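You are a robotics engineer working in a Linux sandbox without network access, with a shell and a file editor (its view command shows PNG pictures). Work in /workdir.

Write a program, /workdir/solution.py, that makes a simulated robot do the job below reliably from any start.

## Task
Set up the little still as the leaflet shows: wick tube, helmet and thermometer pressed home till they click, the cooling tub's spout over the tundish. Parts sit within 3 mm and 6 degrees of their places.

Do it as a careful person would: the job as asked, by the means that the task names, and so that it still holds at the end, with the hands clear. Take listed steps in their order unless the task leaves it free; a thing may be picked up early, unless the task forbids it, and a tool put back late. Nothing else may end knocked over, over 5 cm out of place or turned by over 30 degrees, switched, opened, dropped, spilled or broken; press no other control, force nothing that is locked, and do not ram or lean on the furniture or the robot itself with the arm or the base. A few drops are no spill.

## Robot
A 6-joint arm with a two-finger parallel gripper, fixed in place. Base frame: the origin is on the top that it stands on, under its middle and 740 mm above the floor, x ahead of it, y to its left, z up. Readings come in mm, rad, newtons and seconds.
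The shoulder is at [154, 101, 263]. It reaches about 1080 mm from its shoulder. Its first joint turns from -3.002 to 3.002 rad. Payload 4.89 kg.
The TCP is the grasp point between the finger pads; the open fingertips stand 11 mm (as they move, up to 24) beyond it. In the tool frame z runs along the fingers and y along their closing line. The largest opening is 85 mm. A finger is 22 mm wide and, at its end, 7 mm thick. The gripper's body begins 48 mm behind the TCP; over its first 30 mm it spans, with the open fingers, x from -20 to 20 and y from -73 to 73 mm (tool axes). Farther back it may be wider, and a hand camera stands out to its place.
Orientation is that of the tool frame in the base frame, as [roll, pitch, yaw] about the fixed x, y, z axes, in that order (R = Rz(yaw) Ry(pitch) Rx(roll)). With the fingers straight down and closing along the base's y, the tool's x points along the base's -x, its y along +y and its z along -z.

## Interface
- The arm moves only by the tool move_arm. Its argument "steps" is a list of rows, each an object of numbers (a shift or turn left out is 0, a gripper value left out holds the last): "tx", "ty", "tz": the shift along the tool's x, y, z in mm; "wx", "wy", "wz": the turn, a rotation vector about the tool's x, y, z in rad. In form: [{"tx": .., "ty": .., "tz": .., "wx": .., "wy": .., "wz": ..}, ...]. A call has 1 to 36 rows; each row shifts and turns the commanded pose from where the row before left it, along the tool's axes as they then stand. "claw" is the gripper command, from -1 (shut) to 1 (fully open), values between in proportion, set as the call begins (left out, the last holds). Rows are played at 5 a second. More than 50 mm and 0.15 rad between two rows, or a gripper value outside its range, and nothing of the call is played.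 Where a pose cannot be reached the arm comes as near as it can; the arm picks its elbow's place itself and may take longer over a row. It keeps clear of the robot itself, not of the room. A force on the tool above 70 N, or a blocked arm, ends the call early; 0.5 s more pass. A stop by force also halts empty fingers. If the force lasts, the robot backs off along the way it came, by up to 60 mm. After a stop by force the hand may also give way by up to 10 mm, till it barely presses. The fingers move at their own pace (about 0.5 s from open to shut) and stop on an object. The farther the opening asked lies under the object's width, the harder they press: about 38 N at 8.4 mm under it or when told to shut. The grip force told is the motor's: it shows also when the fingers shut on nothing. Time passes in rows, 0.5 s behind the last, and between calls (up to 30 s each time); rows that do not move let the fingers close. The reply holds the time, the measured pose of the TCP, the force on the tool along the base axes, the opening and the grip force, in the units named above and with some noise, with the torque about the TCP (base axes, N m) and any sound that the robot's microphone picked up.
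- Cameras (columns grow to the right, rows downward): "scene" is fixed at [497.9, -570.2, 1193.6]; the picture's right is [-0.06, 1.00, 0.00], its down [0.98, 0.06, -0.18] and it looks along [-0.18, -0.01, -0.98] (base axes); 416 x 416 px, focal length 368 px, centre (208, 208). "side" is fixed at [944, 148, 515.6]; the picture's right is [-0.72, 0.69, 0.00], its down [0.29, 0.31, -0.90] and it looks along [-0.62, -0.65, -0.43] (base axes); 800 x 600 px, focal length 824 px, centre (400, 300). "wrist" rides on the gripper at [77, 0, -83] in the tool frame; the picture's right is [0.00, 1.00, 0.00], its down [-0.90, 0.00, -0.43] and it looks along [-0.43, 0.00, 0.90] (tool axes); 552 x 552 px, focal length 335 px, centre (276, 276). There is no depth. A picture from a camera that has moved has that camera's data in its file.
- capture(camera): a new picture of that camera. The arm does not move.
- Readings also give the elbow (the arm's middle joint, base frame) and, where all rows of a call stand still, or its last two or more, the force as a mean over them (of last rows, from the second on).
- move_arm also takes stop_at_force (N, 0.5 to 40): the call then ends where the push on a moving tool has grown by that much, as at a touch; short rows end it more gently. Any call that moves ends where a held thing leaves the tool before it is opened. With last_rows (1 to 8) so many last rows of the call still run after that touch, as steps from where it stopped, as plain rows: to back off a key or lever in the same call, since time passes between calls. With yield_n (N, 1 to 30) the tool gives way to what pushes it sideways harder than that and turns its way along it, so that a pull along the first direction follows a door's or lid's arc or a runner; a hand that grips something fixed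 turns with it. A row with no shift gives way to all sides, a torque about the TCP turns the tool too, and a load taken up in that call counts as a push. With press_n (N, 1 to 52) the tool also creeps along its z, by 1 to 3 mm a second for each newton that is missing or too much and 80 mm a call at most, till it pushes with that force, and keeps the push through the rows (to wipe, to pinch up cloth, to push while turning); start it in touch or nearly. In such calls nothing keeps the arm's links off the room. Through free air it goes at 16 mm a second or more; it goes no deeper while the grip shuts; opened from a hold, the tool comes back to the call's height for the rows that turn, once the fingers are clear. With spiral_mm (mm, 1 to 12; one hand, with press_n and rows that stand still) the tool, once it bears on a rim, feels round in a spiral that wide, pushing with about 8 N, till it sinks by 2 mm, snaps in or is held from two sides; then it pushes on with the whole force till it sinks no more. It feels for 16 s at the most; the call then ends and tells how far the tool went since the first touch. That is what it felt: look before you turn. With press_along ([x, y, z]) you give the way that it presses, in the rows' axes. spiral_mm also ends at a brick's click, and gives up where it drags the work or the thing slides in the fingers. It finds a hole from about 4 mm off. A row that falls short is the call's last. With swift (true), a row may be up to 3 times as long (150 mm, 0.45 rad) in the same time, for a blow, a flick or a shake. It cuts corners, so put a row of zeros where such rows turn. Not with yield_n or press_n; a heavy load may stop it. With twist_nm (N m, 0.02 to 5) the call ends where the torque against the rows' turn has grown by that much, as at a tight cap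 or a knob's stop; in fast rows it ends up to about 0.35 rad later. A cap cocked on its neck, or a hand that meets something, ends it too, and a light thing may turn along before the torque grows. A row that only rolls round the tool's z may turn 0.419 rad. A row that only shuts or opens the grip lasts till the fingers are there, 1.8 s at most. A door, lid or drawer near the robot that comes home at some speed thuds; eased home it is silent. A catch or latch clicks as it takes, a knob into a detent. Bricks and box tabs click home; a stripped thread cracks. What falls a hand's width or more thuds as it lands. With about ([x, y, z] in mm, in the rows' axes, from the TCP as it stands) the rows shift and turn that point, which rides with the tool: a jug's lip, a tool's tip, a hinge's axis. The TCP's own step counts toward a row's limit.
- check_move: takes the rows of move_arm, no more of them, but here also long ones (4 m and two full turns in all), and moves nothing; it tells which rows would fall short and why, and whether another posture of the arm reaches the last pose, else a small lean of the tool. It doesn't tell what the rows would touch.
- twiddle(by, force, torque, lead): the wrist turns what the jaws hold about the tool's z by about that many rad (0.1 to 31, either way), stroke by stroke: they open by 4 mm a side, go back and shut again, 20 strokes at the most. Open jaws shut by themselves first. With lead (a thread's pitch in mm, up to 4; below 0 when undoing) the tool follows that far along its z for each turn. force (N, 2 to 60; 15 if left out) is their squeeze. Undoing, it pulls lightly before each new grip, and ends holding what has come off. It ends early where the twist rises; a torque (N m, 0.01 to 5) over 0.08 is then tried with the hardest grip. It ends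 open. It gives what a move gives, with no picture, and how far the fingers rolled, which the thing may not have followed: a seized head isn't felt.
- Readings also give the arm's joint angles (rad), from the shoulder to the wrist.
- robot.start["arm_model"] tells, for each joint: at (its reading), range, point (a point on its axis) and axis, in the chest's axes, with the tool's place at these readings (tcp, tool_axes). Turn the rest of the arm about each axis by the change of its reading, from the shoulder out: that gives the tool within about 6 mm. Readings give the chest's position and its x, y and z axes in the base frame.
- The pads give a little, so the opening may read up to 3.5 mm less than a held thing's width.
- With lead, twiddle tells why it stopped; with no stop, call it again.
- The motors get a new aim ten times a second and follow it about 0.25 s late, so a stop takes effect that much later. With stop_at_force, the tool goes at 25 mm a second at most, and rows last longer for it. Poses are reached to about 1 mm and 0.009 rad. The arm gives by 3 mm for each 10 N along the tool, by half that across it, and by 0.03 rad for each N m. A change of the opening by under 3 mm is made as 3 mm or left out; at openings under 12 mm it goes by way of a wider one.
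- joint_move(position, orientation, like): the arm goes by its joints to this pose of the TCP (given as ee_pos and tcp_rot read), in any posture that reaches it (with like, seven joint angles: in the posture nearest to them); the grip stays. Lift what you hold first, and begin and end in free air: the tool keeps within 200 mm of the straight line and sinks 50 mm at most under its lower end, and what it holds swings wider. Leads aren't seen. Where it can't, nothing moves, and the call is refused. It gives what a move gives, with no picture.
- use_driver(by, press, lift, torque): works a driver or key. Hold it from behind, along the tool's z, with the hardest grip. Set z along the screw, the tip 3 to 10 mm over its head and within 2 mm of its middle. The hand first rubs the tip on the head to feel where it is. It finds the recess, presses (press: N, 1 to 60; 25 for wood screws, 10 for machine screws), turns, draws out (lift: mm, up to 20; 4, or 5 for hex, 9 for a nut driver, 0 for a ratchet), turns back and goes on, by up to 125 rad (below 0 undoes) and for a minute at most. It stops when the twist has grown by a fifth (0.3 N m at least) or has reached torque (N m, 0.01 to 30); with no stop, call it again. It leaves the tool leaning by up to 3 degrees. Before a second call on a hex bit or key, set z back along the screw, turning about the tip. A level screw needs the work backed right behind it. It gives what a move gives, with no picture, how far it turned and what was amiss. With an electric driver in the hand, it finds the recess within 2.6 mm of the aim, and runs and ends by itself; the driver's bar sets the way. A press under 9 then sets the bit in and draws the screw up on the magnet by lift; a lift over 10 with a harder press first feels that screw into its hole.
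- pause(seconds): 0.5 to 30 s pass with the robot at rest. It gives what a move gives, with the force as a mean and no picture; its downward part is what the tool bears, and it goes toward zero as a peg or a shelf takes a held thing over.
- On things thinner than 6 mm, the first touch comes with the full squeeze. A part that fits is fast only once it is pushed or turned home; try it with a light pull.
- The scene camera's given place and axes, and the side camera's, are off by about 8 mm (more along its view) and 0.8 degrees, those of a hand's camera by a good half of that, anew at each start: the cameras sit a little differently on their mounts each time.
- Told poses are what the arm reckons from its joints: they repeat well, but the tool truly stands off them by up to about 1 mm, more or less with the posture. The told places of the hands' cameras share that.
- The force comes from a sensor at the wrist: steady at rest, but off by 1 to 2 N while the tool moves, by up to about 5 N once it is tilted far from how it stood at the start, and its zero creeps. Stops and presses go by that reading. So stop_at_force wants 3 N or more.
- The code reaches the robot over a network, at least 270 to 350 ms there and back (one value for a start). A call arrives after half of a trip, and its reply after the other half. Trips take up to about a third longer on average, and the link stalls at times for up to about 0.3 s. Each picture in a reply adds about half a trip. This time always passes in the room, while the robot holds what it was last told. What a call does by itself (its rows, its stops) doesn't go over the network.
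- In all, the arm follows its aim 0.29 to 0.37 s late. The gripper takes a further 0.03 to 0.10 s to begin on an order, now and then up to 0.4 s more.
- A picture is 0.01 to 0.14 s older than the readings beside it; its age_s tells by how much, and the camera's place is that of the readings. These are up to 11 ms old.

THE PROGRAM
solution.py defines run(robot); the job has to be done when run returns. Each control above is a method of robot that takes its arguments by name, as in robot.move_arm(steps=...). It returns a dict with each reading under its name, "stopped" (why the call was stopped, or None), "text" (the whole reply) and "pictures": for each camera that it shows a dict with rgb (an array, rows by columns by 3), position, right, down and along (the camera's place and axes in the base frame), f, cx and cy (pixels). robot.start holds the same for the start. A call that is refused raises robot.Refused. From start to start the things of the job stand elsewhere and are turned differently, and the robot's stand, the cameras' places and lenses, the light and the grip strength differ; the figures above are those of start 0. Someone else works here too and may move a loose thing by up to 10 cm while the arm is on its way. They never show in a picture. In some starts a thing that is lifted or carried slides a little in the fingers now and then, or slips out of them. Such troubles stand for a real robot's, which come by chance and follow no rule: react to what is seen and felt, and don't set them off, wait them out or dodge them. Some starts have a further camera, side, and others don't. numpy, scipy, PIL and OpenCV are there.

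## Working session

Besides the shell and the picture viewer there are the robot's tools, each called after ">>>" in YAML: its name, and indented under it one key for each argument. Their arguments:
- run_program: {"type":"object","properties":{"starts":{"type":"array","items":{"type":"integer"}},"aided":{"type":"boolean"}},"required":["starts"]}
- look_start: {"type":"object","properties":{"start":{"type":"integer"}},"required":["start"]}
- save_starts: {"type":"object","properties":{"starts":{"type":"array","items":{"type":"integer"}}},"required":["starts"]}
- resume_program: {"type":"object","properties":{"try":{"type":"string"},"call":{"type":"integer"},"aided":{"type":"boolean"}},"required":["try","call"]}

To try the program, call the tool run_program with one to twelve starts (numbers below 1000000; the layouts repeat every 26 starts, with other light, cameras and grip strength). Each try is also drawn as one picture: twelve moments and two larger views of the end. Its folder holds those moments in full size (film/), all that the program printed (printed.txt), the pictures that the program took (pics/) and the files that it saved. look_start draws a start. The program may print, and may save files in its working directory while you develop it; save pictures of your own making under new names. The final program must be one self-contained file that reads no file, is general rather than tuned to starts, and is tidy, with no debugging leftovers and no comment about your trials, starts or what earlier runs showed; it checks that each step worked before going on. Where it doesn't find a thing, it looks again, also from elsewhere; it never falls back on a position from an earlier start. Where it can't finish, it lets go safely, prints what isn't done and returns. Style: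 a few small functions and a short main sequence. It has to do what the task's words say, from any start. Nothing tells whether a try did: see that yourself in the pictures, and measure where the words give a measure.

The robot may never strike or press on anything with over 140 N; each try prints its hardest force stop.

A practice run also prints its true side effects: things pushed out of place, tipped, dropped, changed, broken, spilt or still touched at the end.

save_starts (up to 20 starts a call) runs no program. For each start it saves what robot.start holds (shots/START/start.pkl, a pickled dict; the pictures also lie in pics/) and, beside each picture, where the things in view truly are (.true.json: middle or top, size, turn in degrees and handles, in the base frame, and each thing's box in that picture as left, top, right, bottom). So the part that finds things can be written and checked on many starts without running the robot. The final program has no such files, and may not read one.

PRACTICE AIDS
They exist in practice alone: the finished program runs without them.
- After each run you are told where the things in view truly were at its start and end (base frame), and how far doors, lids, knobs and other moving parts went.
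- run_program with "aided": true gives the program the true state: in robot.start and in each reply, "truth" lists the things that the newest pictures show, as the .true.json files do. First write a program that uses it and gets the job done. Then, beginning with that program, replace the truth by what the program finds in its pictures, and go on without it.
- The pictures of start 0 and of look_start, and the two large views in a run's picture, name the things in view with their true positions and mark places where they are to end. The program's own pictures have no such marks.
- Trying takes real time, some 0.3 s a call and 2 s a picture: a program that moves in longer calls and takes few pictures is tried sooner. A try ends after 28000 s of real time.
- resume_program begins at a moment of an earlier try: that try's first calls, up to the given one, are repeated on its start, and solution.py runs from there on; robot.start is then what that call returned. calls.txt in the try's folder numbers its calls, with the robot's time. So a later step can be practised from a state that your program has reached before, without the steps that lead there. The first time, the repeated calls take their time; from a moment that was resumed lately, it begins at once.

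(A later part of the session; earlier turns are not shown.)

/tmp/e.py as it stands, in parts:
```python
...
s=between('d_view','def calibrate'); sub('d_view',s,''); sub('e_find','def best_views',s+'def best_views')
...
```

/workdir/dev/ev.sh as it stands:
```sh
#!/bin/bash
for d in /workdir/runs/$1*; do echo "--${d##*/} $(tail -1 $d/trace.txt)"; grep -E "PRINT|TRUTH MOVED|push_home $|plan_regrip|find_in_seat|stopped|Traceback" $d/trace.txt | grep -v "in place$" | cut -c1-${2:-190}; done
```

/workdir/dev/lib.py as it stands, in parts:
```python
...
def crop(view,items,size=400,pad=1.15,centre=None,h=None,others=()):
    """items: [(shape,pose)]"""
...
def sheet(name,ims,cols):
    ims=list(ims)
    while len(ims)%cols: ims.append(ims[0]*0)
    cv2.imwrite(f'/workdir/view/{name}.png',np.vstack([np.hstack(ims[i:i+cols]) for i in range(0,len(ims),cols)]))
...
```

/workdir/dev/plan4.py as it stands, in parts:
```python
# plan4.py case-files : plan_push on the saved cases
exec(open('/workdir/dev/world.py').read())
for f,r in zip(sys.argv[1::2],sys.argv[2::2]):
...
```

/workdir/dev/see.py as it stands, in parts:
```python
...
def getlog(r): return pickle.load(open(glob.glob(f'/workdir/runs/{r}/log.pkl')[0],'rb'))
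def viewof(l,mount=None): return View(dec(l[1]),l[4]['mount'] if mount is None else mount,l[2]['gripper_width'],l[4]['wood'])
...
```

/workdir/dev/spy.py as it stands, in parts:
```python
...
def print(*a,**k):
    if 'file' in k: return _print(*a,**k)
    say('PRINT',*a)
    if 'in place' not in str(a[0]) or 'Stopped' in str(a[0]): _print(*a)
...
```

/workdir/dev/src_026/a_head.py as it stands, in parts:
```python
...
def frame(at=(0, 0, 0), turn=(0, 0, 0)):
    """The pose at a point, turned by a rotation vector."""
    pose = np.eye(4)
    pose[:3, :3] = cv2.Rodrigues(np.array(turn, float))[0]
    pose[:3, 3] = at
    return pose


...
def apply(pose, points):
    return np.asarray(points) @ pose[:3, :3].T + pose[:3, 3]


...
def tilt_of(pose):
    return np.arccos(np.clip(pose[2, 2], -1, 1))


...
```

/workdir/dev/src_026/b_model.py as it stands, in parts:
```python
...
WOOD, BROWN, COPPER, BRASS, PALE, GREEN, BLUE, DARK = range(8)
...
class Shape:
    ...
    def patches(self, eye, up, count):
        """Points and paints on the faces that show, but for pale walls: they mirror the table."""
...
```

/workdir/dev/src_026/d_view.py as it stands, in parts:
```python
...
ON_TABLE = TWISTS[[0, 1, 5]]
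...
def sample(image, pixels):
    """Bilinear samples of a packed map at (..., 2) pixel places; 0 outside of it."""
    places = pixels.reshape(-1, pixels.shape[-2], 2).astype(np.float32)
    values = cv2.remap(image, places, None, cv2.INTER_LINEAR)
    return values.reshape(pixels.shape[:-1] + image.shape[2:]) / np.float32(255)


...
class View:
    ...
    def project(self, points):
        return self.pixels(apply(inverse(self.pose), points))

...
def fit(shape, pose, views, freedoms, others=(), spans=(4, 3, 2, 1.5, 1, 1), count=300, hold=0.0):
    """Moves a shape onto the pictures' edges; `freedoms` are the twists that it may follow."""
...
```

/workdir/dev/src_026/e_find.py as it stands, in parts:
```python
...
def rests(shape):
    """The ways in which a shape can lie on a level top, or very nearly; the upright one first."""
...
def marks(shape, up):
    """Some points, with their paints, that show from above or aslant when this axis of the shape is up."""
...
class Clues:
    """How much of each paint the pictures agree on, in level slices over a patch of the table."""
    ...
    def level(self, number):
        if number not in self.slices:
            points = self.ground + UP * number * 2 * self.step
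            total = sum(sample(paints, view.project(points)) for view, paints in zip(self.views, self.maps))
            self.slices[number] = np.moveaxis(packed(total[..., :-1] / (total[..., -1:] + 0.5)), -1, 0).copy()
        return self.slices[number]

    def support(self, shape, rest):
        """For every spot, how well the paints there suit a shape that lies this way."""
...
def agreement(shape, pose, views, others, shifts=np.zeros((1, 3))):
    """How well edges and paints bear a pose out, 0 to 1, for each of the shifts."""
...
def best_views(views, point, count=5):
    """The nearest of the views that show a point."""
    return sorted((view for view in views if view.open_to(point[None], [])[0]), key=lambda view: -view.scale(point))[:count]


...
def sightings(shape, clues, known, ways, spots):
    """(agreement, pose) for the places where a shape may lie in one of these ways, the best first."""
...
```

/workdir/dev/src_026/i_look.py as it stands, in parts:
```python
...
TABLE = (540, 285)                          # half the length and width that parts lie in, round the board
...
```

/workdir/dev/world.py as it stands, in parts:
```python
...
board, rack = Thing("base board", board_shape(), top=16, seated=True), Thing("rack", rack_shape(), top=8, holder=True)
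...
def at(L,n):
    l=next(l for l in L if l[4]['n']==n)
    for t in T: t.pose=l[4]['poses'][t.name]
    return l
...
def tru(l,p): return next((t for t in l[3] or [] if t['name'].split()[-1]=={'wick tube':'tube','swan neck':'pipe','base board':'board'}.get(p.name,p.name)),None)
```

View /workdir/runs/026_start101/film.png

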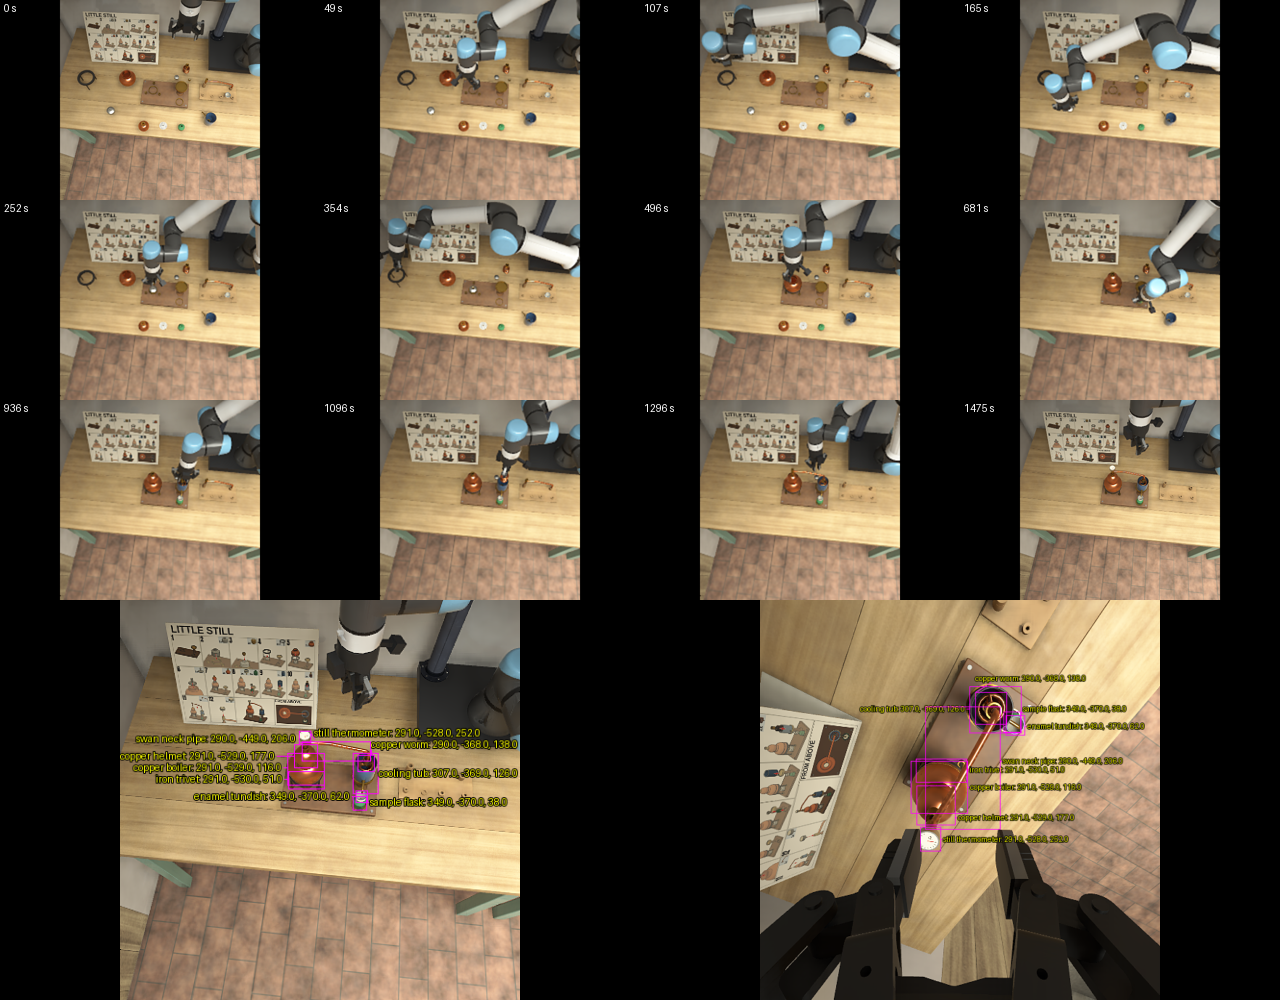

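>>> run_program:
  starts: [108,109,111,112,113,114,121,124,128]
  aided: true

```text
start 108: the program ran to its end; ended at 2051 s after 768 calls; force stops 0; side effects: none; picture: runs/027_start108/film.png
truly, at the start (base frame, mm): spirit burner middle [487.0, -757.0, 16.0], turned 10.0 degrees; iron trivet middle [375.0, -822.0, 35.0], turned -11.0 degrees; copper boiler middle [234.0, -859.0, 36.0], turned -73.0 degrees; mash sieve middle [407.0, -480.0, 16.0], turned 111.0 degrees; sample flask middle [456.0, -267.0, 22.0], turned -1.0 degrees; enamel tundish middle [433.0, -368.0, 16.0], turned -139.0 degrees; cooling tub middle [407.0, -39.0, 34.0], turned 154.0 degrees; copper worm middle [360.0, -303.0, 20.0], turned -171.0 degrees; swan neck pipe middle [229.0, -201.0, 53.0], turned 90.0 degrees; brass wick tube middle [480.0, -537.0, 10.0], turned 96.0 degrees; copper helmet middle [469.0, -609.0, 35.0], turned -14.0 degrees; still thermometer middle [382.0, -277.0, 9.0], turned -163.0 degrees
truly, at the end (base frame, mm): spirit burner middle [290.0, -580.0, 32.0], turned -4.0 degrees; iron trivet middle [290.0, -580.0, 51.0], turned -30.0 degrees; copper boiler middle [289.0, -580.0, 116.0], turned -58.0 degrees; mash sieve middle [289.0, -580.0, 149.0], turned 155.0 degrees; sample flask middle [350.0, -420.0, 38.0], turned -30.0 degrees; enamel tundish middle [433.0, -368.0, 16.0], turned -139.0 degrees; cooling tub middle [407.0, -39.0, 34.0], turned 154.0 degrees; copper worm middle [360.0, -303.0, 20.0], turned -171.0 degrees; swan neck pipe middle [229.0, -201.0, 53.0], turned 90.0 degrees; brass wick tube middle [290.0, -580.0, 52.0], turned 82.0 degrees; copper helmet middle [289.0, -580.0, 177.0], turned -28.0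 degrees; still thermometer middle [382.0, -277.0, 9.0], turned -163.0 degrees
Stopped, as the tundish is nowhere in sight. Not done: tundish, tub, worm, swan neck, thermometer.

start 109: the program ran to its end; ended at 3138 s after 949 calls; force stops 0; side effects: none; picture: runs/027_start109/film.png
truly, at the start (base frame, mm): spirit burner middle [499.0, -637.0, 16.0], turned 137.0 degrees; iron trivet middle [330.0, -906.0, 35.0], turned -65.0 degrees; copper boiler middle [209.0, -725.0, 36.0], turned 151.0 degrees; mash sieve middle [370.0, -794.0, 16.0], turned -175.0 degrees; sample flask middle [450.0, -508.0, 22.0], turned 151.0 degrees; enamel tundish middle [168.0, -346.0, 16.0], turned -136.0 degrees; cooling tub middle [463.0, -276.0, 34.0], turned -142.0 degrees; copper worm middle [415.0, -45.0, 42.0], turned -148.0 degrees; swan neck pipe middle [229.0, -201.0, 53.0], turned 90.0 degrees; brass wick tube middle [313.0, -118.0, 18.0], turned -72.0 degrees; copper helmet middle [458.0, -918.0, 35.0], turned 138.0 degrees; still thermometer middle [461.0, -366.0, 12.0], turned 7.0 degrees
truly, at the end (base frame, mm): spirit burner middle [289.0, -580.0, 32.0], turned 121.0 degrees; iron trivet middle [330.0, -906.0, 35.0], turned -65.0 degrees; copper boiler middle [209.0, -725.0, 36.0], turned 151.0 degrees; mash sieve middle [370.0, -794.0, 16.0], turned -175.0 degrees; sample flask middle [450.0, -508.0, 22.0], turned 151.0 degrees; enamel tundish middle [168.0, -346.0, 16.0], turned -136.0 degrees; cooling tub middle [463.0, -276.0, 34.0], turned -142.0 degrees; copper worm middle [415.0, -45.0, 42.0], turned -148.0 degrees; swan neck pipe middle [227.0, -201.0, 53.0], turned 91.0 degrees; brass wick tube middle [231.0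, -193.0, 17.0], turned 95.0 degrees; copper helmet middle [458.0, -918.0, 35.0], turned 138.0 degrees; still thermometer middle [461.0, -366.0, 12.0], turned 7.0 degrees
wick tube: something has been moved
Stopped, as the wick tube could not be put in place. Not done: wick tube, trivet, boiler, sieve, helmet, flask, tundish, tub, worm, swan neck, thermometer.

start 111: the program ran to its end; ended at 1106 s after 532 calls; force stops 0; side effects: none; picture: runs/027_start111/film.png
truly, at the start (base frame, mm): spirit burner middle [463.0, -551.0, 16.0], turned 67.0 degrees; iron trivet middle [331.0, -945.0, 35.0], turned 108.0 degrees; copper boiler middle [363.0, -784.0, 36.0], turned 49.0 degrees; mash sieve middle [478.0, -816.0, 16.0], turned -119.0 degrees; sample flask middle [427.0, -420.0, 22.0], turned 72.0 degrees; enamel tundish middle [173.0, -408.0, 16.0], turned -4.0 degrees; cooling tub middle [424.0, -285.0, 34.0], turned -96.0 degrees; copper worm middle [357.0, -285.0, 20.0], turned 65.0 degrees; swan neck pipe middle [229.0, -201.0, 53.0], turned 90.0 degrees; brass wick tube middle [171.0, -541.0, 10.0], turned -14.0 degrees; copper helmet middle [221.0, -780.0, 35.0], turned -143.0 degrees; still thermometer middle [351.0, -129.0, 12.0], turned 128.0 degrees
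truly, at the end (base frame, mm): spirit burner middle [290.0, -580.0, 32.0], turned 52.0 degrees; iron trivet middle [289.0, -579.0, 51.0], turned -30.0 degrees; copper boiler middle [289.0, -579.0, 116.0], turned 32.0 degrees; mash sieve middle [290.0, -579.0, 149.0], turned -120.0 degrees; sample flask middle [350.0, -419.0, 38.0], turned 72.0 degrees; enamel tundish middle [350.0, -419.0, 62.0], turned 41.0 degrees; cooling tub middle [305.0, -420.0, 126.0], turned 90.0 degrees; copper worm middle [288.0, -419.0, 138.0], turned 177.0 degrees; swan neck pipe middle [289.0, -499.0, 206.0], turned 90.0 degrees; brass wick tube middle [290.0, -580.0, 52.0], turned -15.0 degrees; copper helmet middle [289.0, -579.0, 177.0], turned -143.0 degrees; still thermometer middle [289.0, -579.0, 252.0], turned 98.0 degrees

start 112: the program ran to its end; ended at 1482 s after 663 calls; force stops 0; side effects: none; picture: runs/027_start112/film.png
truly, at the start (base frame, mm): spirit burner middle [186.0, -636.0, 16.0], turned -70.0 degrees; iron trivet middle [240.0, -847.0, 35.0], turned -59.0 degrees; copper boiler middle [283.0, -696.0, 36.0], turned 93.0 degrees; mash sieve middle [448.0, -439.0, 16.0], turned -158.0 degrees; sample flask middle [378.0, -204.0, 22.0], turned -124.0 degrees; enamel tundish middle [225.0, -306.0, 10.0], turned -178.0 degrees; cooling tub middle [479.0, -283.0, 34.0], turned -21.0 degrees; copper worm middle [258.0, -191.0, 28.0], turned -80.0 degrees; swan neck pipe middle [230.0, -151.0, 53.0], turned 90.0 degrees; brass wick tube middle [506.0, -46.0, 10.0], turned -85.0 degrees; copper helmet middle [455.0, -622.0, 35.0], turned 178.0 degrees; still thermometer middle [215.0, -437.0, 9.0], turned -137.0 degrees; leaflet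 middle [14.0, -709.0, 133.0], turned 99.0 degrees
truly, at the end (base frame, mm): spirit burner middle [290.0, -529.0, 32.0], turned -55.0 degrees; iron trivet middle [290.0, -529.0, 51.0], turned -30.0 degrees; copper boiler middle [289.0, -528.0, 116.0], turned 106.0 degrees; mash sieve middle [289.0, -528.0, 149.0], turned -172.0 degrees; sample flask middle [350.0, -369.0, 38.0], turned -139.0 degrees; enamel tundish middle [350.0, -369.0, 62.0], turned -110.0 degrees; cooling tub middle [306.0, -370.0, 126.0], turned 90.0 degrees; copper worm middle [288.0, -369.0, 138.0], turned -80.0 degrees; swan neck pipe middle [288.0, -450.0, 206.0], turned 90.0 degrees; brass wick tube middle [290.0, -529.0, 52.0], turned -140.0 degrees; copper helmet middle [289.0, -528.0, 177.0], turned 164.0 degrees; still thermometer middle [289.0, -529.0, 252.0], turned -95.0 degrees
worm: it does not sit right

start 113: the program ran to its end; ended at 2566 s after 1107 calls; force stops 0; side effects: none; picture: runs/027_start113/film.png
truly, at the start (base frame, mm): spirit burner middle [446.0, -915.0, 16.0], turned -81.0 degrees; iron trivet middle [352.0, -933.0, 35.0], turned -91.0 degrees; copper boiler middle [322.0, -740.0, 36.0], turned -152.0 degrees; mash sieve middle [462.0, -522.0, 16.0], turned 142.0 degrees; sample flask middle [483.0, -434.0, 22.0], turned -70.0 degrees; enamel tundish middle [419.0, -86.0, 16.0], turned -172.0 degrees; cooling tub middle [486.0, -244.0, 34.0], turned 125.0 degrees; copper worm middle [368.0, -304.0, 42.0], turned 101.0 degrees; swan neck pipe middle [229.0, -201.0, 53.0], turned 90.0 degrees; brass wick tube middle [428.0, -320.0, 10.0], turned -69.0 degrees; copper helmet middle [452.0, -700.0, 35.0], turned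 -66.0 degrees; still thermometer middle [162.0, -473.0, 12.0], turned -169.0 degrees
truly, at the end (base frame, mm): spirit burner middle [290.0, -580.0, 32.0], turned -110.0 degrees; iron trivet middle [352.0, -933.0, 35.0], turned -91.0 degrees; copper boiler middle [322.0, -740.0, 36.0], turned -152.0 degrees; mash sieve middle [462.0, -522.0, 16.0], turned 142.0 degrees; sample flask middle [483.0, -434.0, 22.0], turned -70.0 degrees; enamel tundish middle [419.0, -86.0, 16.0], turned -172.0 degrees; cooling tub middle [486.0, -244.0, 34.0], turned 125.0 degrees; copper worm middle [368.0, -304.0, 42.0], turned 101.0 degrees; swan neck pipe middle [229.0, -201.0, 53.0], turned 90.0 degrees; brass wick tube middle [289.0, -578.0, 52.0], turned -65.0 degrees; copper helmet middle [452.0, -700.0, 35.0], turned -66.0 degrees; still thermometer middle [162.0, -473.0, 12.0], turned -169.0 degrees
wick tube: something has been moved
wick tube: it is not where it was
wick tube: it does not sit right
wick tube: it does not sit right
wick tube: it does not sit right
wick tube: it does not sit right
wick tube: it does not sit right
wick tube: it does not sit right
wick tube: it does not sit right
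wick tube: it does not sit right
wick tube: it does not sit right
wick tube: it does not sit right
Stopped, as the wick tube could not be put in place. Not done: wick tube, trivet, boiler, sieve, helmet, flask, tundish, tub, worm, swan neck, thermometer.

start 114: the program ran to its end; ended at 1304 s after 592 calls; force stops 0; side effects: none; picture: runs/027_start114/film.png
truly, at the start (base frame, mm): spirit burner middle [426.0, -457.0, 16.0], turned 50.0 degrees; iron trivet middle [390.0, -630.0, 35.0], turned -102.0 degrees; copper boiler middle [262.0, -935.0, 36.0], turned 15.0 degrees; mash sieve middle [421.0, -343.0, 16.0], turned 139.0 degrees; sample flask middle [403.0, -530.0, 22.0], turned -106.0 degrees; enamel tundish middle [401.0, -129.0, 16.0], turned 58.0 degrees; cooling tub middle [385.0, -261.0, 34.0], turned -84.0 degrees; copper worm middle [-1.0, -382.0, 42.0], turned 22.0 degrees; swan neck pipe middle [180.0, -201.0, 53.0], turned 90.0 degrees; brass wick tube middle [284.0, -186.0, 8.0], turned -88.0 degrees; copper helmet middle [451.0, -837.0, 35.0], turned -54.0 degrees; still thermometer middle [376.0, -46.0, 12.0], turned -67.0 degrees
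truly, at the end (base frame, mm): spirit burner middle [241.0, -580.0, 32.0], turned 5.0 degrees; iron trivet middle [240.0, -580.0, 51.0], turned -150.0 degrees; copper boiler middle [240.0, -579.0, 116.0], turned -179.0 degrees; mash sieve middle [239.0, -578.0, 149.0], turned 35.0 degrees; sample flask middle [299.0, -421.0, 38.0], turned -107.0 degrees; enamel tundish middle [299.0, -421.0, 62.0], turned 42.0 degrees; cooling tub middle [257.0, -419.0, 126.0], turned 90.0 degrees; copper worm middle [240.0, -418.0, 138.0], turned 59.0 degrees; swan neck pipe middle [239.0, -499.0, 206.0], turned 90.0 degrees; brass wick tube middle [241.0, -580.0, 52.0], turned 0.0 degrees; copper helmet middle [240.0, -579.0, 177.0], turned -170.0 degrees; still thermometer middle [239.0, -579.0, 252.0], turned -112.0 degrees

start 121: the program ran to its end; ended at 2379 s after 1002 calls; force stops 0; side effects: none; picture: runs/027_start121/film.png
truly, at the start (base frame, mm): spirit burner middle [450.0, -616.0, 16.0], turned -27.0 degrees; iron trivet middle [279.0, -674.0, 35.0], turned 14.0 degrees; copper boiler middle [455.0, -373.0, 36.0], turned 53.0 degrees; mash sieve middle [437.0, -507.0, 16.0], turned -136.0 degrees; sample flask middle [333.0, -217.0, 22.0], turned -73.0 degrees; enamel tundish middle [379.0, 16.0, 16.0], turned -146.0 degrees; cooling tub middle [413.0, -180.0, 34.0], turned -2.0 degrees; copper worm middle [124.0, -262.0, 42.0], turned 106.0 degrees; swan neck pipe middle [230.0, -100.0, 53.0], turned 90.0 degrees; brass wick tube middle [390.0, -94.0, 10.0], turned 164.0 degrees; copper helmet middle [289.0, -866.0, 35.0], turned -94.0 degrees; still thermometer middle [168.0, -411.0, 12.0], turned 11.0 degrees; leaflet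 middle [68.0, -795.0, 133.0], turned 85.0 degrees
truly, at the end (base frame, mm): spirit burner middle [291.0, -479.0, 32.0], turned -42.0 degrees; iron trivet middle [290.0, -479.0, 51.0], turned -29.0 degrees; copper boiler middle [290.0, -478.0, 116.0], turned 44.0 degrees; mash sieve middle [290.0, -478.0, 149.0], turned -149.0 degrees; sample flask middle [350.0, -320.0, 38.0], turned -103.0 degrees; enamel tundish middle [350.0, -320.0, 62.0], turned -175.0 degrees; cooling tub middle [308.0, -318.0, 126.0], turned 91.0 degrees; copper worm middle [292.0, -318.0, 138.0], turned 176.0 degrees; swan neck pipe middle [291.0, -399.0, 206.0], turned 90.0 degrees; brass wick tube middle [291.0, -479.0, 52.0], turned 103.0 degrees; copper helmet middle [290.0, -478.0, 177.0], turned -77.0 degrees; still thermometer middle [290.0, -478.0, 252.0], turned 42.0 degrees
worm: it slipped out of the fingers
worm: it is not where it was
worm: it is not where it was
worm: it does not go into its seat
worm: it does not go into its seat
worm: it does not sit right

start 124: the program ran to its end; ended at 1593 s after 738 calls; force stops 0; side effects: none; picture: runs/027_start124/film.png
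truly, at the start (base frame, mm): spirit burner middle [474.0, -729.0, 16.0], turned -64.0 degrees; iron trivet middle [268.0, -921.0, 35.0], turned -119.0 degrees; copper boiler middle [269.0, -752.0, 36.0], turned -153.0 degrees; mash sieve middle [500.0, -596.0, 16.0], turned 101.0 degrees; sample flask middle [481.0, -502.0, 22.0], turned 158.0 degrees; enamel tundish middle [118.0, -462.0, 16.0], turned -122.0 degrees; cooling tub middle [461.0, -230.0, 34.0], turned -100.0 degrees; copper worm middle [358.0, -326.0, 42.0], turned 60.0 degrees; swan neck pipe middle [230.0, -200.0, 53.0], turned 90.0 degrees; brass wick tube middle [189.0, -543.0, 10.0], turned -44.0 degrees; copper helmet middle [403.0, -867.0, 35.0], turned 19.0 degrees; still thermometer middle [400.0, -91.0, 12.0], turned 57.0 degrees
truly, at the end (base frame, mm): spirit burner middle [290.0, -579.0, 32.0], turned -79.0 degrees; iron trivet middle [290.0, -579.0, 51.0], turned -150.0 degrees; copper boiler middle [290.0, -579.0, 116.0], turned -136.0 degrees; mash sieve middle [290.0, -579.0, 149.0], turned 85.0 degrees; sample flask middle [349.0, -419.0, 38.0], turned 144.0 degrees; enamel tundish middle [349.0, -419.0, 62.0], turned -96.0 degrees; cooling tub middle [307.0, -418.0, 126.0], turned 90.0 degrees; copper worm middle [290.0, -417.0, 138.0], turned 76.0 degrees; swan neck pipe middle [290.0, -499.0, 206.0], turned 90.0 degrees; brass wick tube middle [290.0, -579.0, 52.0], turned 0.0 degrees; copper helmet middle [290.0, -579.0, 177.0], turned 49.0 degrees; still thermometer middle [291.0, -578.0, 252.0], turned 10.0 degrees
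sieve: something has been moved
tub: it does not sit right
worm: it does not sit right
worm: it is not where it was

start 128: the program ran to its end; ended at 1226 s after 551 calls; force stops 0; side effects: none; picture: runs/027_start128/film.png
truly, at the start (base frame, mm): spirit burner middle [432.0, -631.0, 16.0], turned -136.0 degrees; iron trivet middle [236.0, -978.0, 35.0], turned -7.0 degrees; copper boiler middle [301.0, -803.0, 36.0], turned -154.0 degrees; mash sieve middle [485.0, -529.0, 16.0], turned 135.0 degrees; sample flask middle [412.0, -384.0, 22.0], turned -107.0 degrees; enamel tundish middle [44.0, -469.0, 16.0], turned -129.0 degrees; cooling tub middle [461.0, -198.0, 34.0], turned 41.0 degrees; copper worm middle [374.0, -247.0, 20.0], turned 77.0 degrees; swan neck pipe middle [229.0, -251.0, 53.0], turned 90.0 degrees; brass wick tube middle [187.0, -677.0, 10.0], turned -178.0 degrees; copper helmet middle [455.0, -900.0, 35.0], turned -162.0 degrees; still thermometer middle [34.0, -327.0, 12.0], turned 72.0 degrees; leaflet middle [39.0, -839.0, 133.0], turned 92.0 degrees
truly, at the end (base frame, mm): spirit burner middle [290.0, -629.0, 32.0], turned -135.0 degrees; iron trivet middle [290.0, -631.0, 51.0], turned 90.0 degrees; copper boiler middle [290.0, -630.0, 116.0], turned -155.0 degrees; mash sieve middle [290.0, -629.0, 149.0], turned 119.0 degrees; sample flask middle [350.0, -470.0, 38.0], turned -107.0 degrees; enamel tundish middle [350.0, -470.0, 62.0], turned -119.0 degrees; cooling tub middle [308.0, -470.0, 126.0], turned 91.0 degrees; copper worm middle [291.0, -470.0, 138.0], turned 135.0 degrees; swan neck pipe middle [291.0, -551.0, 206.0], turned 90.0 degrees; brass wick tube middle [290.0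, -629.0, 52.0], turned -178.0 degrees; copper helmet middle [290.0, -630.0, 177.0], turned 58.0 degrees; still thermometer middle [291.0, -630.0, 252.0], turned 116.0 degrees
```

```bash
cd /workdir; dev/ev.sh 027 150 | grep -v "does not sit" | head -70
```

```text
--027_start108 #768 END 2050.4 352.210838818
#767 PRINT Stopped, as the tundish is nowhere in sight. Not done: tundish, tub, worm, swan neck, thermometer.
--027_start109 #949 END 3137.7 1795.877396401
#92    TRUTH MOVED tube [313.0, -118.0, 18.0] [273.0, -172.0, 16.0] 90
#92 PRINT wick tube: something has been moved
#134   plan_regrip None 353s
#145    TRUTH MOVED tube [273.0, -172.0, 16.0] [237.0, -173.0, 16.0] 90
#183   plan_regrip None 269s
#195    TRUTH MOVED tube [237.0, -173.0, 16.0] [233.0, -187.0, 16.0] 90
#924   plan_regrip None 283s
#935    TRUTH MOVED tube [233.0, -187.0, 16.0] [231.0, -193.0, 17.0] 47
#948 PRINT Stopped, as the wick tube could not be put in place. Not done: wick tube, trivet, boiler, sieve, helmet, flask, tundish, tub, worm, swan ne
--027_start111 #532 END 1105.5 144.984988253
--027_start112 #663 END 1482.2 272.312049657
--027_start113 #1107 END 2566.2 745.608091416
#90    TRUTH MOVED tube [428.0, -320.0, 10.0] [481.0, -315.0, 10.0] 180
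#90 PRINT wick tube: something has been moved
#129 PRINT wick tube: it is not where it was
#230   push_home 
#329   push_home 
#426   push_home 
#523   push_home 
#619   push_home 
#715   push_home 
#810   push_home 
#904   push_home 
#999   push_home 
#1091   push_home 
#1106 PRINT Stopped, as the wick tube could not be put in place. Not done: wick tube, trivet, boiler, sieve, helmet, flask, tundish, tub, worm, swan n
--027_start114 #592 END 1303.8 246.757743978
#92   plan_regrip cost 10.0 lean 14/26 to [ 402.3 -435.5   27.9] tilt 49 47s
--027_start121 #1002 END 2379.2 324.300225202
#426    MOVE worm:lower<seat<put ['press_n', 'spiral_mm'] wrist_force: [0.3, 0.1, 1.0] | gripper_width: 0.0 | the tool went since the first touch: [0.
#426 PRINT worm: it slipped out of the fingers
#430    TRUTH MOVED worm [287.0, -319.0, 207.0] [293.0, -318.0, 138.0] 5
#435   find_in_seat worm err [ 2.3 -1.6 -0.1] tilt 4.4/5 11s
#471 PRINT worm: it is not where it was
#520 PRINT worm: it is not where it was
#590    MOVE worm:lower<seat<put ['press_n', 'spiral_mm'] wrist_force: [-0.2, 0.1, 0.6] | gripper_width: 19.2 | the tool went since the first touch: [
#600    MOVE worm:lower<seat<put ['press_n', 'spiral_mm'] wrist_force: [0.3, -0.1, 0.9] | gripper_width: 19.2 | the tool went since the first touch: [
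#610    MOVE worm:lower<seat<put ['press_n', 'spiral_mm'] wrist_force: [-0.2, 0.4, 1.1] | gripper_width: 19.2 | the tool went since the first touch: [
#620    MOVE worm:lower<seat<put ['press_n', 'spiral_mm'] wrist_force: [-0.1, 0.5, 0.2] | gripper_width: 19.2 | the tool went since the first touch: [
#621 PRINT worm: it does not go into its seat
#630    TRUTH MOVED worm [282.0, -318.0, 222.0] [292.0, -320.0, 147.0] 11
#689    MOVE worm:lower<seat<put ['press_n', 'spiral_mm'] wrist_force: [0.3, -0.1, 1.2] | gripper_width: 19.2 | the tool went since the first touch: [
#699    MOVE worm:lower<seat<put ['press_n', 'spiral_mm'] wrist_force: [-0.3, -0.1, 0.3] | gripper_width: 19.2 | the tool went since the first touch: 
#709    MOVE worm:lower<seat<put ['press_n', 'spiral_mm'] wrist_force: [0.0, -0.2, 0.6] | gripper_width: 19.2 | the tool went since the first touch: [
#719    MOVE worm:lower<seat<put ['press_n', 'spiral_mm'] wrist_force: [0.2, 1.1, -0.6] | gripper_width: 19.2 | the tool went since the first touch: [
#720 PRINT worm: it does not go into its seat
#727    TRUTH MOVED worm [284.0, -314.0, 220.0] [294.0, -320.0, 138.0] 4
#771   find_in_seat worm err [ 2.5 -1.2 -0. ] tilt 1.7/4 16s
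--027_start124 #738 END 1593.2 221.761830085
#201    TRUTH MOVED sieve [500.0, -596.0, 16.0] [457.0, -686.0, 16.0] 0
#201 PRINT sieve: something has been moved
#563 PRINT worm: it is not where it was
--027_start128 #551 END 1225.6 192.144937283
```

```bash
cd /workdir; grep -n "== wick" runs/027_start113/trace.txt | head -5; awk '/== wick/{c++} c>=1 && c<=4' runs/027_start113/trace.txt | cut -c1-230 | head -70
```

```text
34:#76 == wick tube 207.2 try 0 err [-0.   0.5 -0.5] tilt 0.0/0
49:#119 == wick tube 337.7 try 1 err [ 0.4  0.1 -0.5] tilt 0.0/180
61:#154 == wick tube 440.8 try 2 err [ 0.3  0.2 -0.5] tilt 0.0/180
82:#253 == wick tube 660.9 try 3 err [ 0.3  0.1 -0.3] tilt 0.1/180
103:#351 == wick tube 876.3 try 4 err [-0.   0.7 -0.8] tilt 1.1/180
#76 == wick tube 207.2 try 0 err [-0.   0.5 -0.5] tilt 0.0/0
#76   plan_move cost 11.4 w 16 lift 14 lean 0/0 at [ 428.  -319.5   32.6] 25s
#84   locate 0.76 moved [-0.3 -0.1  0. ] err [-0.3  0.4 -0.5] tilt 0.0/0
#90    TRUTH MOVED tube [428.0, -320.0, 10.0] [481.0, -315.0, 10.0] 180
#90   lose_moved LOST ['wick tube']
#90   take TROUBLE something has been moved
#90 PRINT wick tube: something has been moved
#91   let_go 
#99   identify found [('wick tube', 0.5)] missing []
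#99   find_nearby wick tube err [ 0.1  0.3 -0.5] tilt 0.0/180
#99   search wick tube err [ 0.1  0.3 -0.5] tilt 0.0/180
#106   misfit burner 0.22 score 0.63 crown [-0.3 -0.6  0.2] err [ 0.3  0.2 -0.3] tilt 0.1/0
#106   recheck 
#119   jogged 0.72 -> 0.72 tilt 0 -> 0 at [ 481.4 -314.9    9.5]
#119   study wick tube err [ 0.4  0.1 -0.5] tilt 0.0/180
#119 == wick tube 337.7 try 1 err [ 0.4  0.1 -0.5] tilt 0.0/180
#119   plan_move cost 9.2 w 16 lift 14 lean 0/0 at [ 481.4 -314.9   32.6] 17s
#123   locate 0.66 moved [0.  0.4 0. ] err [ 0.4  0.5 -0.5] tilt 0.0/180
#129   locate TROUBLE it is not where it was
#129   take TROUBLE it is not where it was
#129 PRINT wick tube: it is not where it was
#130   let_go 
#139   find_nearby wick tube err [ 0.4  0.5 -0.5] tilt 0.0/180
#145   misfit burner 0.25 score 0.63 crown [-0.4 -0.7  0.3] err [ 0.3  0.1 -0.2] tilt 0.4/0
#145   recheck 
#154   jogged 0.73 -> 0.73 tilt 0 -> 0 at [ 481.3 -314.8    9.5]
#154   study wick tube err [ 0.3  0.2 -0.5] tilt 0.0/180
#154 == wick tube 440.8 try 2 err [ 0.3  0.2 -0.5] tilt 0.0/180
#154   plan_move cost 10.3 w 16 lift 14 lean 0/0 at [ 481.3 -314.8   32.6] 18s
#158   locate 0.59 moved [0.1 0.2 0. ] err [ 0.4  0.4 -0.5] tilt 0.0/180
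#164   locate 0.66 moved [-0.  -0.1  0. ] err [ 0.4  0.3 -0.5] tilt 0.0/180
#170   locate 0.48 moved [0.1 0.2 0. ] err [ 0.4  0.5 -0.5] tilt 0.0/180
#171   take width 15.6 F [ 0.2  0.6 -0.3]
#176   check_hold 0.39 d [0.  0.1 0. ] [0. 0. 0.] err [0.3 0.5 0.2] tilt 0.8/179
#176   sighted burner [0.2 0.2] + [-0.2  0.2]
#181   lower True [ 0.1 -0.2  0.6] F [ 0.2  0.  -0.3]
#194   press clicked False sank [ 0.  -0.2 -4.5] calls 13 F [ 0.5  3.  53. ]
#203   seat True [-0.1  1.4 -3.6] F [ 0.6 -0.2  3.9]
#223   press clicked False sank [ 0.8 -0.5 -0.7] calls 11 F [-0.9  6.5 53.4]
#230   push_home 
#233   misfit wick tube 1.03 score 0.62 crown [-0.4  3.1  0.2] err [ 0.1  0.2 -0.3] tilt 0.1/180
#233 PRINT wick tube: it does not sit right
#234   let_go 
#241   find_nearby wick tube err [ 0.1  0.2 -0.3] tilt 0.1/180
#246   misfit burner 0.27 score 0.66 crown [-0.2  0.7  0.2] err [ 0.4  0.5 -0.3] tilt 0.2/0
#246   recheck 
#253   jogged 0.64 -> 0.64 tilt 0 -> 0 at [ 289.3 -576.9   51.7]
#253   study wick tube err [ 0.3  0.1 -0.3] tilt 0.1/180
#253 == wick tube 660.9 try 3 err [ 0.3  0.1 -0.3] tilt 0.1/180
#253   plan_move cost 12.0 w 16 lift 26 lean 0/0 at [ 289.3 -576.9   74.8] 41s
#257   locate 0.63 moved [ 0.  -0.1  0. ] err [ 0.4 -0.  -0.3] tilt 0.1/180
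#263   locate 0.45 moved [0.1 0.  0. ] err [ 0.4  0.  -0.3] tilt 0.1/180
#269   locate 0.34 moved [ 1.4 -0.   0. ] err [ 0.8 -0.  -0.3] tilt 0.1/178
#270   take width 15.6 F [ 0.3  0.6 -0.5]
#275   check_hold 0.39 d [-0.1  0.  -0. ] [0. 0. 0.] err [-0.   0.4 -0.7] tilt 0.1/178
#275   sighted burner [ 0.1 -0.2] + [0.1 1.2]
#280   lower True [-0.4  0.1  0.2] F [-0.8  0.8  1.7]
#293   press clicked False sank [ 0.4 -2.2 -4.5] calls 13 F [-1.8  5.4 54.4]
#302   seat True [-0.2  0.3 -3.8] F [-0.6 -1.5  4.9]
#322   press clicked False sank [ 0.1 -0.5 -0.4] calls 11 F [-1.3  5.6 53.5]
#329   push_home 
#332   misfit wick tube 0.61 score 0.69 crown [-0.5  1.8 -0.3] err [ 0.2  0.8 -0.8] tilt 1.1/180
#332 PRINT wick tube: it does not sit right
#333   let_go 
#339   find_nearby wick tube err [ 0.2  0.8 -0.8] tilt 1.1/180
#344   misfit burner 0.25 score 0.64 crown [0.1 0.7 0.1] err [-0.4  0.5 -0.4] tilt 0.4/0
#344   recheck 
#351   jogged 0.64 -> 0.64 tilt 1 -> 1 at [ 289.  -578.3   51.2]
#351   study wick tube err [-0.   0.7 -0.8] tilt 1.1/180
```

```bash
cd /workdir; cat dev/world.py dev/see.py; sed -n 1,33p runs/027_start108/trace.txt | cut -c1-260; grep -E "tundish" runs/027_start108/trace.txt | tail -12 | cut -c1-200
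```

```text
exec(open('/workdir/dev/see.py').read().split("if __name__")[0])
np.set_printoptions(precision=1,suppress=True,linewidth=200,legacy='1.25')
board, rack = Thing("base board", board_shape(), top=16, seated=True), Thing("rack", rack_shape(), top=8, holder=True)
leaflet, wall = Thing("leaflet", leaflet_shape(), printed=True), Thing("wall", wall_shape())
parts=still_parts(board); stand=Thing("stand", stand_shape(), pose=np.eye(4))
T=[*parts,board,rack,leaflet,wall,stand]; P={t.name:t for t in T}
def at(L,n):
    l=next(l for l in L if l[4]['n']==n)
    for t in T: t.pose=l[4]['poses'][t.name]
    return l
def armat(l):
    class R: start=l[2]
    a=Arm(R,T); a.mount,a.wood=l[4]['mount'],l[4]['wood']; return a
def tru(l,p): return next((t for t in l[3] or [] if t['name'].split()[-1]=={'wick tube':'tube','swan neck':'pipe','base board':'board'}.get(p.name,p.name)),None)
# see.py run/start pattern [cols size] : sheet of the logged pictures whose tag matches
exec(open('/workdir/dev/bundle.py').read())
import re
def getlog(r): return pickle.load(open(glob.glob(f'/workdir/runs/{r}/log.pkl')[0],'rb'))
def viewof(l,mount=None): return View(dec(l[1]),l[4]['mount'] if mount is None else mount,l[2]['gripper_width'],l[4]['wood'])
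if __name__=='__main__':
    L=getlog(sys.argv[1]); ims=[]; cols=int(sys.argv[3]) if len(sys.argv)>3 else 3; size=int(sys.argv[4]) if len(sys.argv)>4 else 552
    for l in L:
        tag=f"#{l[4]['n']} {l[0]}"
        if re.search(sys.argv[2],tag): ims.append(label(cv2.resize(np.ascontiguousarray(dec(l[1])['rgb'][...,::-1]),(size,size),interpolation=cv2.INTER_AREA),tag[:60]))
    print(len(ims)); sheet('see',ims[:24],cols)
#2   find_board 0.53 [ 301.5 -506. ]
#4   combed 0.47
#14   calibrate_on 0.66 [ 2.6  1.8 -1. ] [ 0.1 -0.2 -0.5] 11s
#34   survey 10
#34   calibrate_on 0.72 [ 2.7  1.9 -0.9] [ 0.1 -0.3 -0.4]
#34   jogged 0.28 -> 0.55 tilt 90 -> 89 at [ 360.3 -303.6   20.6]
#34   identify found [('burner', 0.67), ('wick tube', 0.53), ('trivet', 0.63), ('boiler', 0.75), ('sieve', 0.77), ('helmet', 0.79), ('flask', 0.83), ('tub', 0.66), ('thermometer', 0.78)] missing ['tundish', 'worm'] 31s
#34   jogged 0.28 -> 0.55 tilt 90 -> 89 at [ 360.3 -303.6   20.6]
#34   identify found [('worm', 0.55)] missing ['tundish'] 26s
#41   identify found [] missing ['tundish']
#47   identify found [] missing ['tundish']
#53   jogged 0.22 -> 0.22 tilt 61 -> 61 at [405.2 -45.2  10. ]
#53   identify found [] missing ['tundish']
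#59   identify found [] missing ['tundish']
#65   identify found [] missing ['tundish']
#73   identify found [] missing ['tundish']
#80   identify found [] missing ['tundish']
#87   identify found [] missing ['tundish']
#110   survey 10
#110   identify found [] missing ['tundish']
#110   identify found [] missing ['tundish']
#116   jogged 0.17 -> 0.17 tilt 180 -> 180 at [ 382.3 -274.    15.4]
#116   identify found [] missing ['tundish']
#128   jogged 0.16 -> 0.16 tilt 62 -> 62 at [ 370.8 -419.1    9.8]
#128   identify found [] missing ['tundish']
#135   jogged 0.21 -> 0.21 tilt 62 -> 62 at [409.1 -48.    9.8]
#135   identify found [] missing ['tundish']
#142   identify found [] missing ['tundish']
#148   identify found [] missing ['tundish']
#148   find_anywhere  34s
#174   survey 10 19s
#174   identify found [] missing ['tundish']
#174   identify found [] missing ['tundish']
#700   identify found [] missing ['tundish']
#707   identify found [] missing ['tundish']
#732   identify found [] missing ['tundish']
#732   identify found [] missing ['tundish']
#739   identify found [] missing ['tundish']
#749   identify found [] missing ['tundish']
#755   identify found [] missing ['tundish']
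#761   identify found [] missing ['tundish']
#767   identify found [] missing ['tundish']
#767   search tundish none 102s
#767   study TROUBLE the tundish is nowhere in sight
#767 PRINT Stopped, as the tundish is nowhere in sight. Not done: tundish, tub, worm, swan neck, thermometer.
```

```bash
cd /workdir; export OMP_NUM_THREADS=1 OPENBLAS_NUM_THREADS=1; cat dev/lib.py | head -40; cat > /tmp/t1.py <<'E'
exec(open('/workdir/dev/world.py').read())
L=getlog('027_start108'); l34=at(L,34); mount=next(l for l in L if l[4]['n']>35)[4]['mount']
V=[viewof(l,mount) for l in L if l[4]['n']<=34 and ('survey' in l[0] or 'circle' in l[0])]
at(L,next(l for l in L if l[4]['n']>35)[4]['n'])
p=P['tundish']; pose=frame((433,-368,0)); near=best_views(V,apply(pose,p.shape.middle))
known=[t for t in T if t.pose is not None]
pose=fit(p.shape,pose,near,ON_TABLE,known); print(pose[:3,3],agreement(p.shape,pose,near,known),[agreement(p.shape,pose,[v],known).round(2) for v in near])
ims=[]
for v in near:
    c=v.project(apply(pose,p.shape.middle)[None])[0].astype(int); s=60
    im=np.pad(v.rgb,((s,s),(s,s),(0,0)))[c[1]:c[1]+2*s,c[0]:c[0]+2*s]
    ims.append(cv2.resize(np.ascontiguousarray(im[...,::-1]),(240,240),interpolation=cv2.INTER_CUBIC))
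    pts,ex=v.patches(p.shape,pose,known,100); sh=sample(v.paints,v.project(pts)[None])[0]
    print([ (k,(sh[ex==k].mean(0)*10).round(1)) for k in set(ex)])
for v in near:
    c=v.project(apply(pose,p.shape.middle)[None])[0].astype(int); s=60
    col=np.array([(120,200,230),(40,70,120),(40,90,220),(0,200,220),(255,255,255),(0,200,0),(255,80,0),(0,0,0)])
    im=np.pad((v.paints/255.@col).astype(np.uint8),((s,s),(s,s),(0,0)))[c[1]:c[1]+2*s,c[0]:c[0]+2*s]
    ims.append(cv2.resize(im,(240,240)))
sheet('see',ims,5); print(V[0].wood)
E
python /tmp/t1.py
```

```text
import pickle,sys,glob,time,json
for _f in sorted(glob.glob(__import__('os').environ.get('SRC','/workdir/src')+'/*.py')): exec(compile(open(_f).read(),_f,'exec'))
def dec(p):
    p=dict(p)
    if p['rgb'].ndim<3: p['rgb']=cv2.imdecode(p['rgb'],1)
    return p
def toolof(r):
    T=np.eye(4); T[:3,:3]=Rotation.from_euler('xyz',r['tcp_rot']).as_matrix(); T[:3,3]=r['ee_pos']; return T
def crop(view,items,size=400,pad=1.15,centre=None,h=None,others=()):
    """items: [(shape,pose)]"""
    sh,po=items[0] if items else (None,None)
    c=view.project(apply(po,sh.middle)) if centre is None else np.array(centre,float)
    if h is None: h=max(12,sh.reach*view.scale(apply(po,sh.middle))*pad)
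    k=size/2/h
    M=np.array([[k,0,size/2-k*c[0]],[0,k,size/2-k*c[1]]])
    im=np.ascontiguousarray(cv2.warpAffine(view.rgb,M,(size,size),flags=cv2.INTER_CUBIC)[...,::-1])
    for sh,po in items:
        pts,_=view.outline(sh,po,others,int(300+sh.reach*4))
        for u in (view.project(pts)-c)*k+size/2: cv2.circle(im,tuple(np.round(u).astype(int)),1,(255,255,0),-1 if size>300 else 0) if size>300 else cv2.line(im,tuple(np.round(u).astype(int)),tuple(np.round(u).astype(int)),(255,255,0))
    return im
def sheet(name,ims,cols):
    ims=list(ims)
    while len(ims)%cols: ims.append(ims[0]*0)
    cv2.imwrite(f'/workdir/view/{name}.png',np.vstack([np.hstack(ims[i:i+cols]) for i in range(0,len(ims),cols)]))
def label(im,t): cv2.putText(im,t,(3,14),0,0.45,(0,0,0),3); cv2.putText(im,t,(3,14),0,0.45,(0,255,255),1); return im
[ 433.4 -368.4    0. ] [0.6] [array([0.5]), array([0.5]), array([0.5]), array([0.5])]
[(4, array([0. , 0. , 0. , 0. , 9.9, 0. , 0. , 0. ], dtype=float32)), (6, array([0. , 0. , 0. , 0. , 9.1, 0. , 0.7, 0.1], dtype=float32))]
[(4, array([0. , 0. , 0. , 0. , 9.9, 0. , 0. , 0. ], dtype=float32)), (6, array([0. , 0. , 0. , 0. , 9.2, 0. , 0.6, 0.2], dtype=float32))]
[(4, array([0. , 0. , 0. , 0. , 9.6, 0. , 0.2, 0.1], dtype=float32)), (6, array([0. , 0. , 0. , 0. , 9.7, 0. , 0.1, 0.1], dtype=float32))]
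[(4, array([0. , 0. , 0. , 0. , 9.9, 0. , 0. , 0. ], dtype=float32)), (6, array([0. , 0. , 0. , 0. , 9.7, 0. , 0.1, 0.1], dtype=float32))]
[180. 139.  86.]
```

View /workdir/view/see.png

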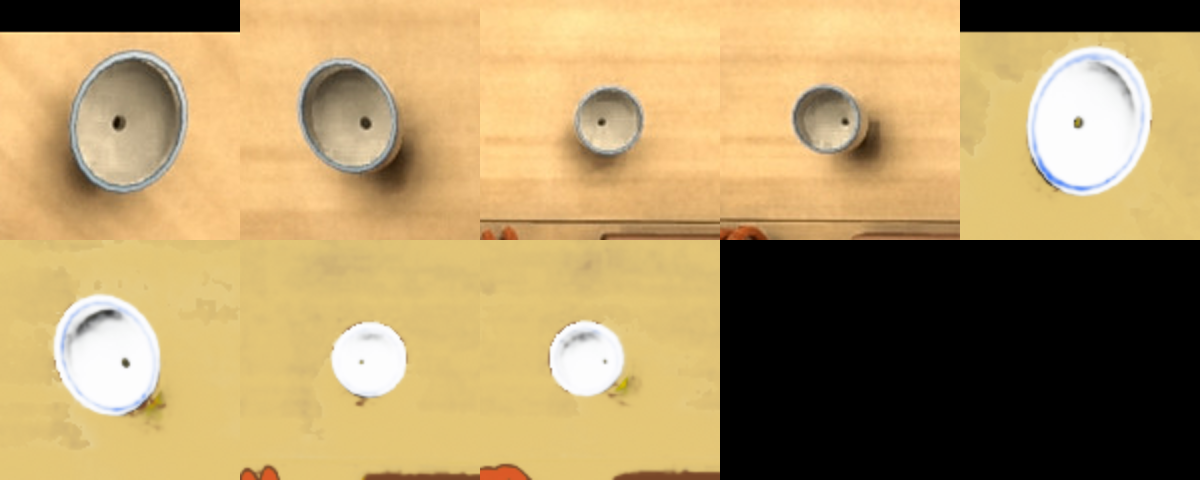

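```bash
cd /workdir; export OMP_NUM_THREADS=1 OPENBLAS_NUM_THREADS=1; grep -B13 "find_everything" runs/027_start108/trace.txt | cut -c1-150; cat > /tmp/t1.py <<'E'
exec(open('/workdir/dev/world.py').read())
L=getlog('027_start108'); l34=at(L,34); mount=next(l for l in L if l[4]['n']>35)[4]['mount']
V=[viewof(l,mount) for l in L if l[4]['n']<=34 and ('survey' in l[0] or 'circle' in l[0] or 'find_board' in l[0])]
at(L,next(l for l in L if l[4]['n']>35)[4]['n'])
p=P['tundish']; known=[t for t in T if t.pose is not None]
C=Clues(V,board.pose,TABLE,3,known); way=rests(p.shape)[0]; m=C.support(p.shape,way)
g=C.ground; k=np.unravel_index(np.linalg.norm(g[...,:2]-(433,-368),axis=2).argmin(),m.shape); print(m[k[0]-2:k[0]+3,k[1]-2:k[1]+3],m.max())
print([ (s.round(2),po[:2,3]) for s,po in sightings(p.shape,C,known,[way],10)])
print(np.bincount(marks(p.shape,(0.,0.,1.))[1]))
print([C.level(z)[PALE][k] for z in range(6)])
cv2.imwrite('/workdir/view/see.png',cv2.resize(np.vstack([np.clip(m*3.,0,255).astype(np.uint8),C.level(4)[PALE]]),None,fx=2,fy=2))
E
python /tmp/t1.py
```

```text
#283   search tundish none 98s
#283      burner err [ 0.1 -0.4 -0.5] tilt 0.0/0
#283      wick tube err [ 0.6 -0.4 -0.5] tilt 0.0/0
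#283      trivet err [ 0.  -0.3  0. ] tilt 0.0/0 yaw -0.5
#283      boiler err [-0.2 -0.9  0. ] tilt 0.0/0
#283      sieve err [-0.2 -1.1 -0.5] tilt 0.0/0
#283      helmet err [ 0.1 -0.2  0. ] tilt 0.0/0
#283      flask err [ 0.5 -0.5  0. ] tilt 0.0/0
#283      tundish none
#283      tub err [ 0.5 -1.   0. ] tilt 0.0/0 yaw 0.4
#283      worm err [ 0.3 -0.6  0.6] tilt 89.4/90
#283      swan neck err [ 0.4 -1.2 -0.7] tilt 0.0/0 yaw 0.0
#283      thermometer err [ 52.1 -90.4   3. ] tilt 0.0/48
#283   find_everything mount [ 2.7  1.9 -0.9] board [ 302.8 -508. ] leaflet [  44.7 -781.7] [46.0, -781.0, 133.0] rack [227.4  73.    0. ] 203s
[[0 0 0 0 0]
 [1 0 0 0 0]
 [3 5 5 1 4]
 [1 1 1 4 2]
 [1 0 1 1 2]] 45
[(0.24, array([ 480.8, -601.2])), (0.13, array([400.3, -63.5])), (0.12, array([400.8, -64.1])), (0.1, array([ 390.5, -264.4])), (0.09, array([566.7,  26.2])), (0.06, array([418.1, -14.2])), (0.06, array([564.4, -70. ])), (0.05, array([ 375.4, -631.1])), (0.04, array([552.7, -42.1])), (0.03, array([ 557.9, -110. ]))]
[ 0  0  0  0 24  0 24]
[3, 1, 0, 2, 6, 5]
```

```bash
cd /workdir; export OMP_NUM_THREADS=1 OPENBLAS_NUM_THREADS=1; cat > /tmp/t2.py <<'E'
exec(open('/workdir/dev/world.py').read())
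L=getlog('027_start113'); p=P['wick tube']; ims=[]
print([round(np.degrees(tilt_of(r))) for r in rests(p.shape)])
for ns in [(91,99),(107,119),(146,154),(77,85)]:
    ls=[l for l in L if ns[0]<l[4]['n']<=ns[1]]; V=[viewof(l) for l in ls]
    t=tru(ls[-1],p); at(L,ls[-1][4]['n']); oth=[o for o in T if o.pose is not None and o is not p]
    out=[]
    for r in rests(p.shape):
        if abs(r[2,2])>0.99:
            po=fit(p.shape,frame((*t['centre'][:2],0))@r,V,ON_TABLE,oth); out.append((r[2,2],agreement(p.shape,po,V,oth)[0].round(2)))
    print(ns,len(V),t['tilt'],out)
    if ns[0] in(107,77): ims+=[crop(v,[],300,centre=v.project(np.array(t['centre'])),h=30) for v in V[:3]]
sheet('see',ims,4)
E
python /tmp/t2.py | sed 's/np.float64//g'
```

```text
[0, 49, 90, 141, 180]
(91, 99) 3 180 [(1.0, 0.5), (-0.9999999999989999, 0.5)]
(107, 119) 3 180 [(1.0, 0.72), (-0.9999999999989999, 0.65)]
(146, 154) 3 180 [(1.0, 0.72), (-0.9999999999989999, 0.69)]
(77, 85) 1 0 [(1.0, 0.76), (-0.9999999999989999, 0.61)]
```

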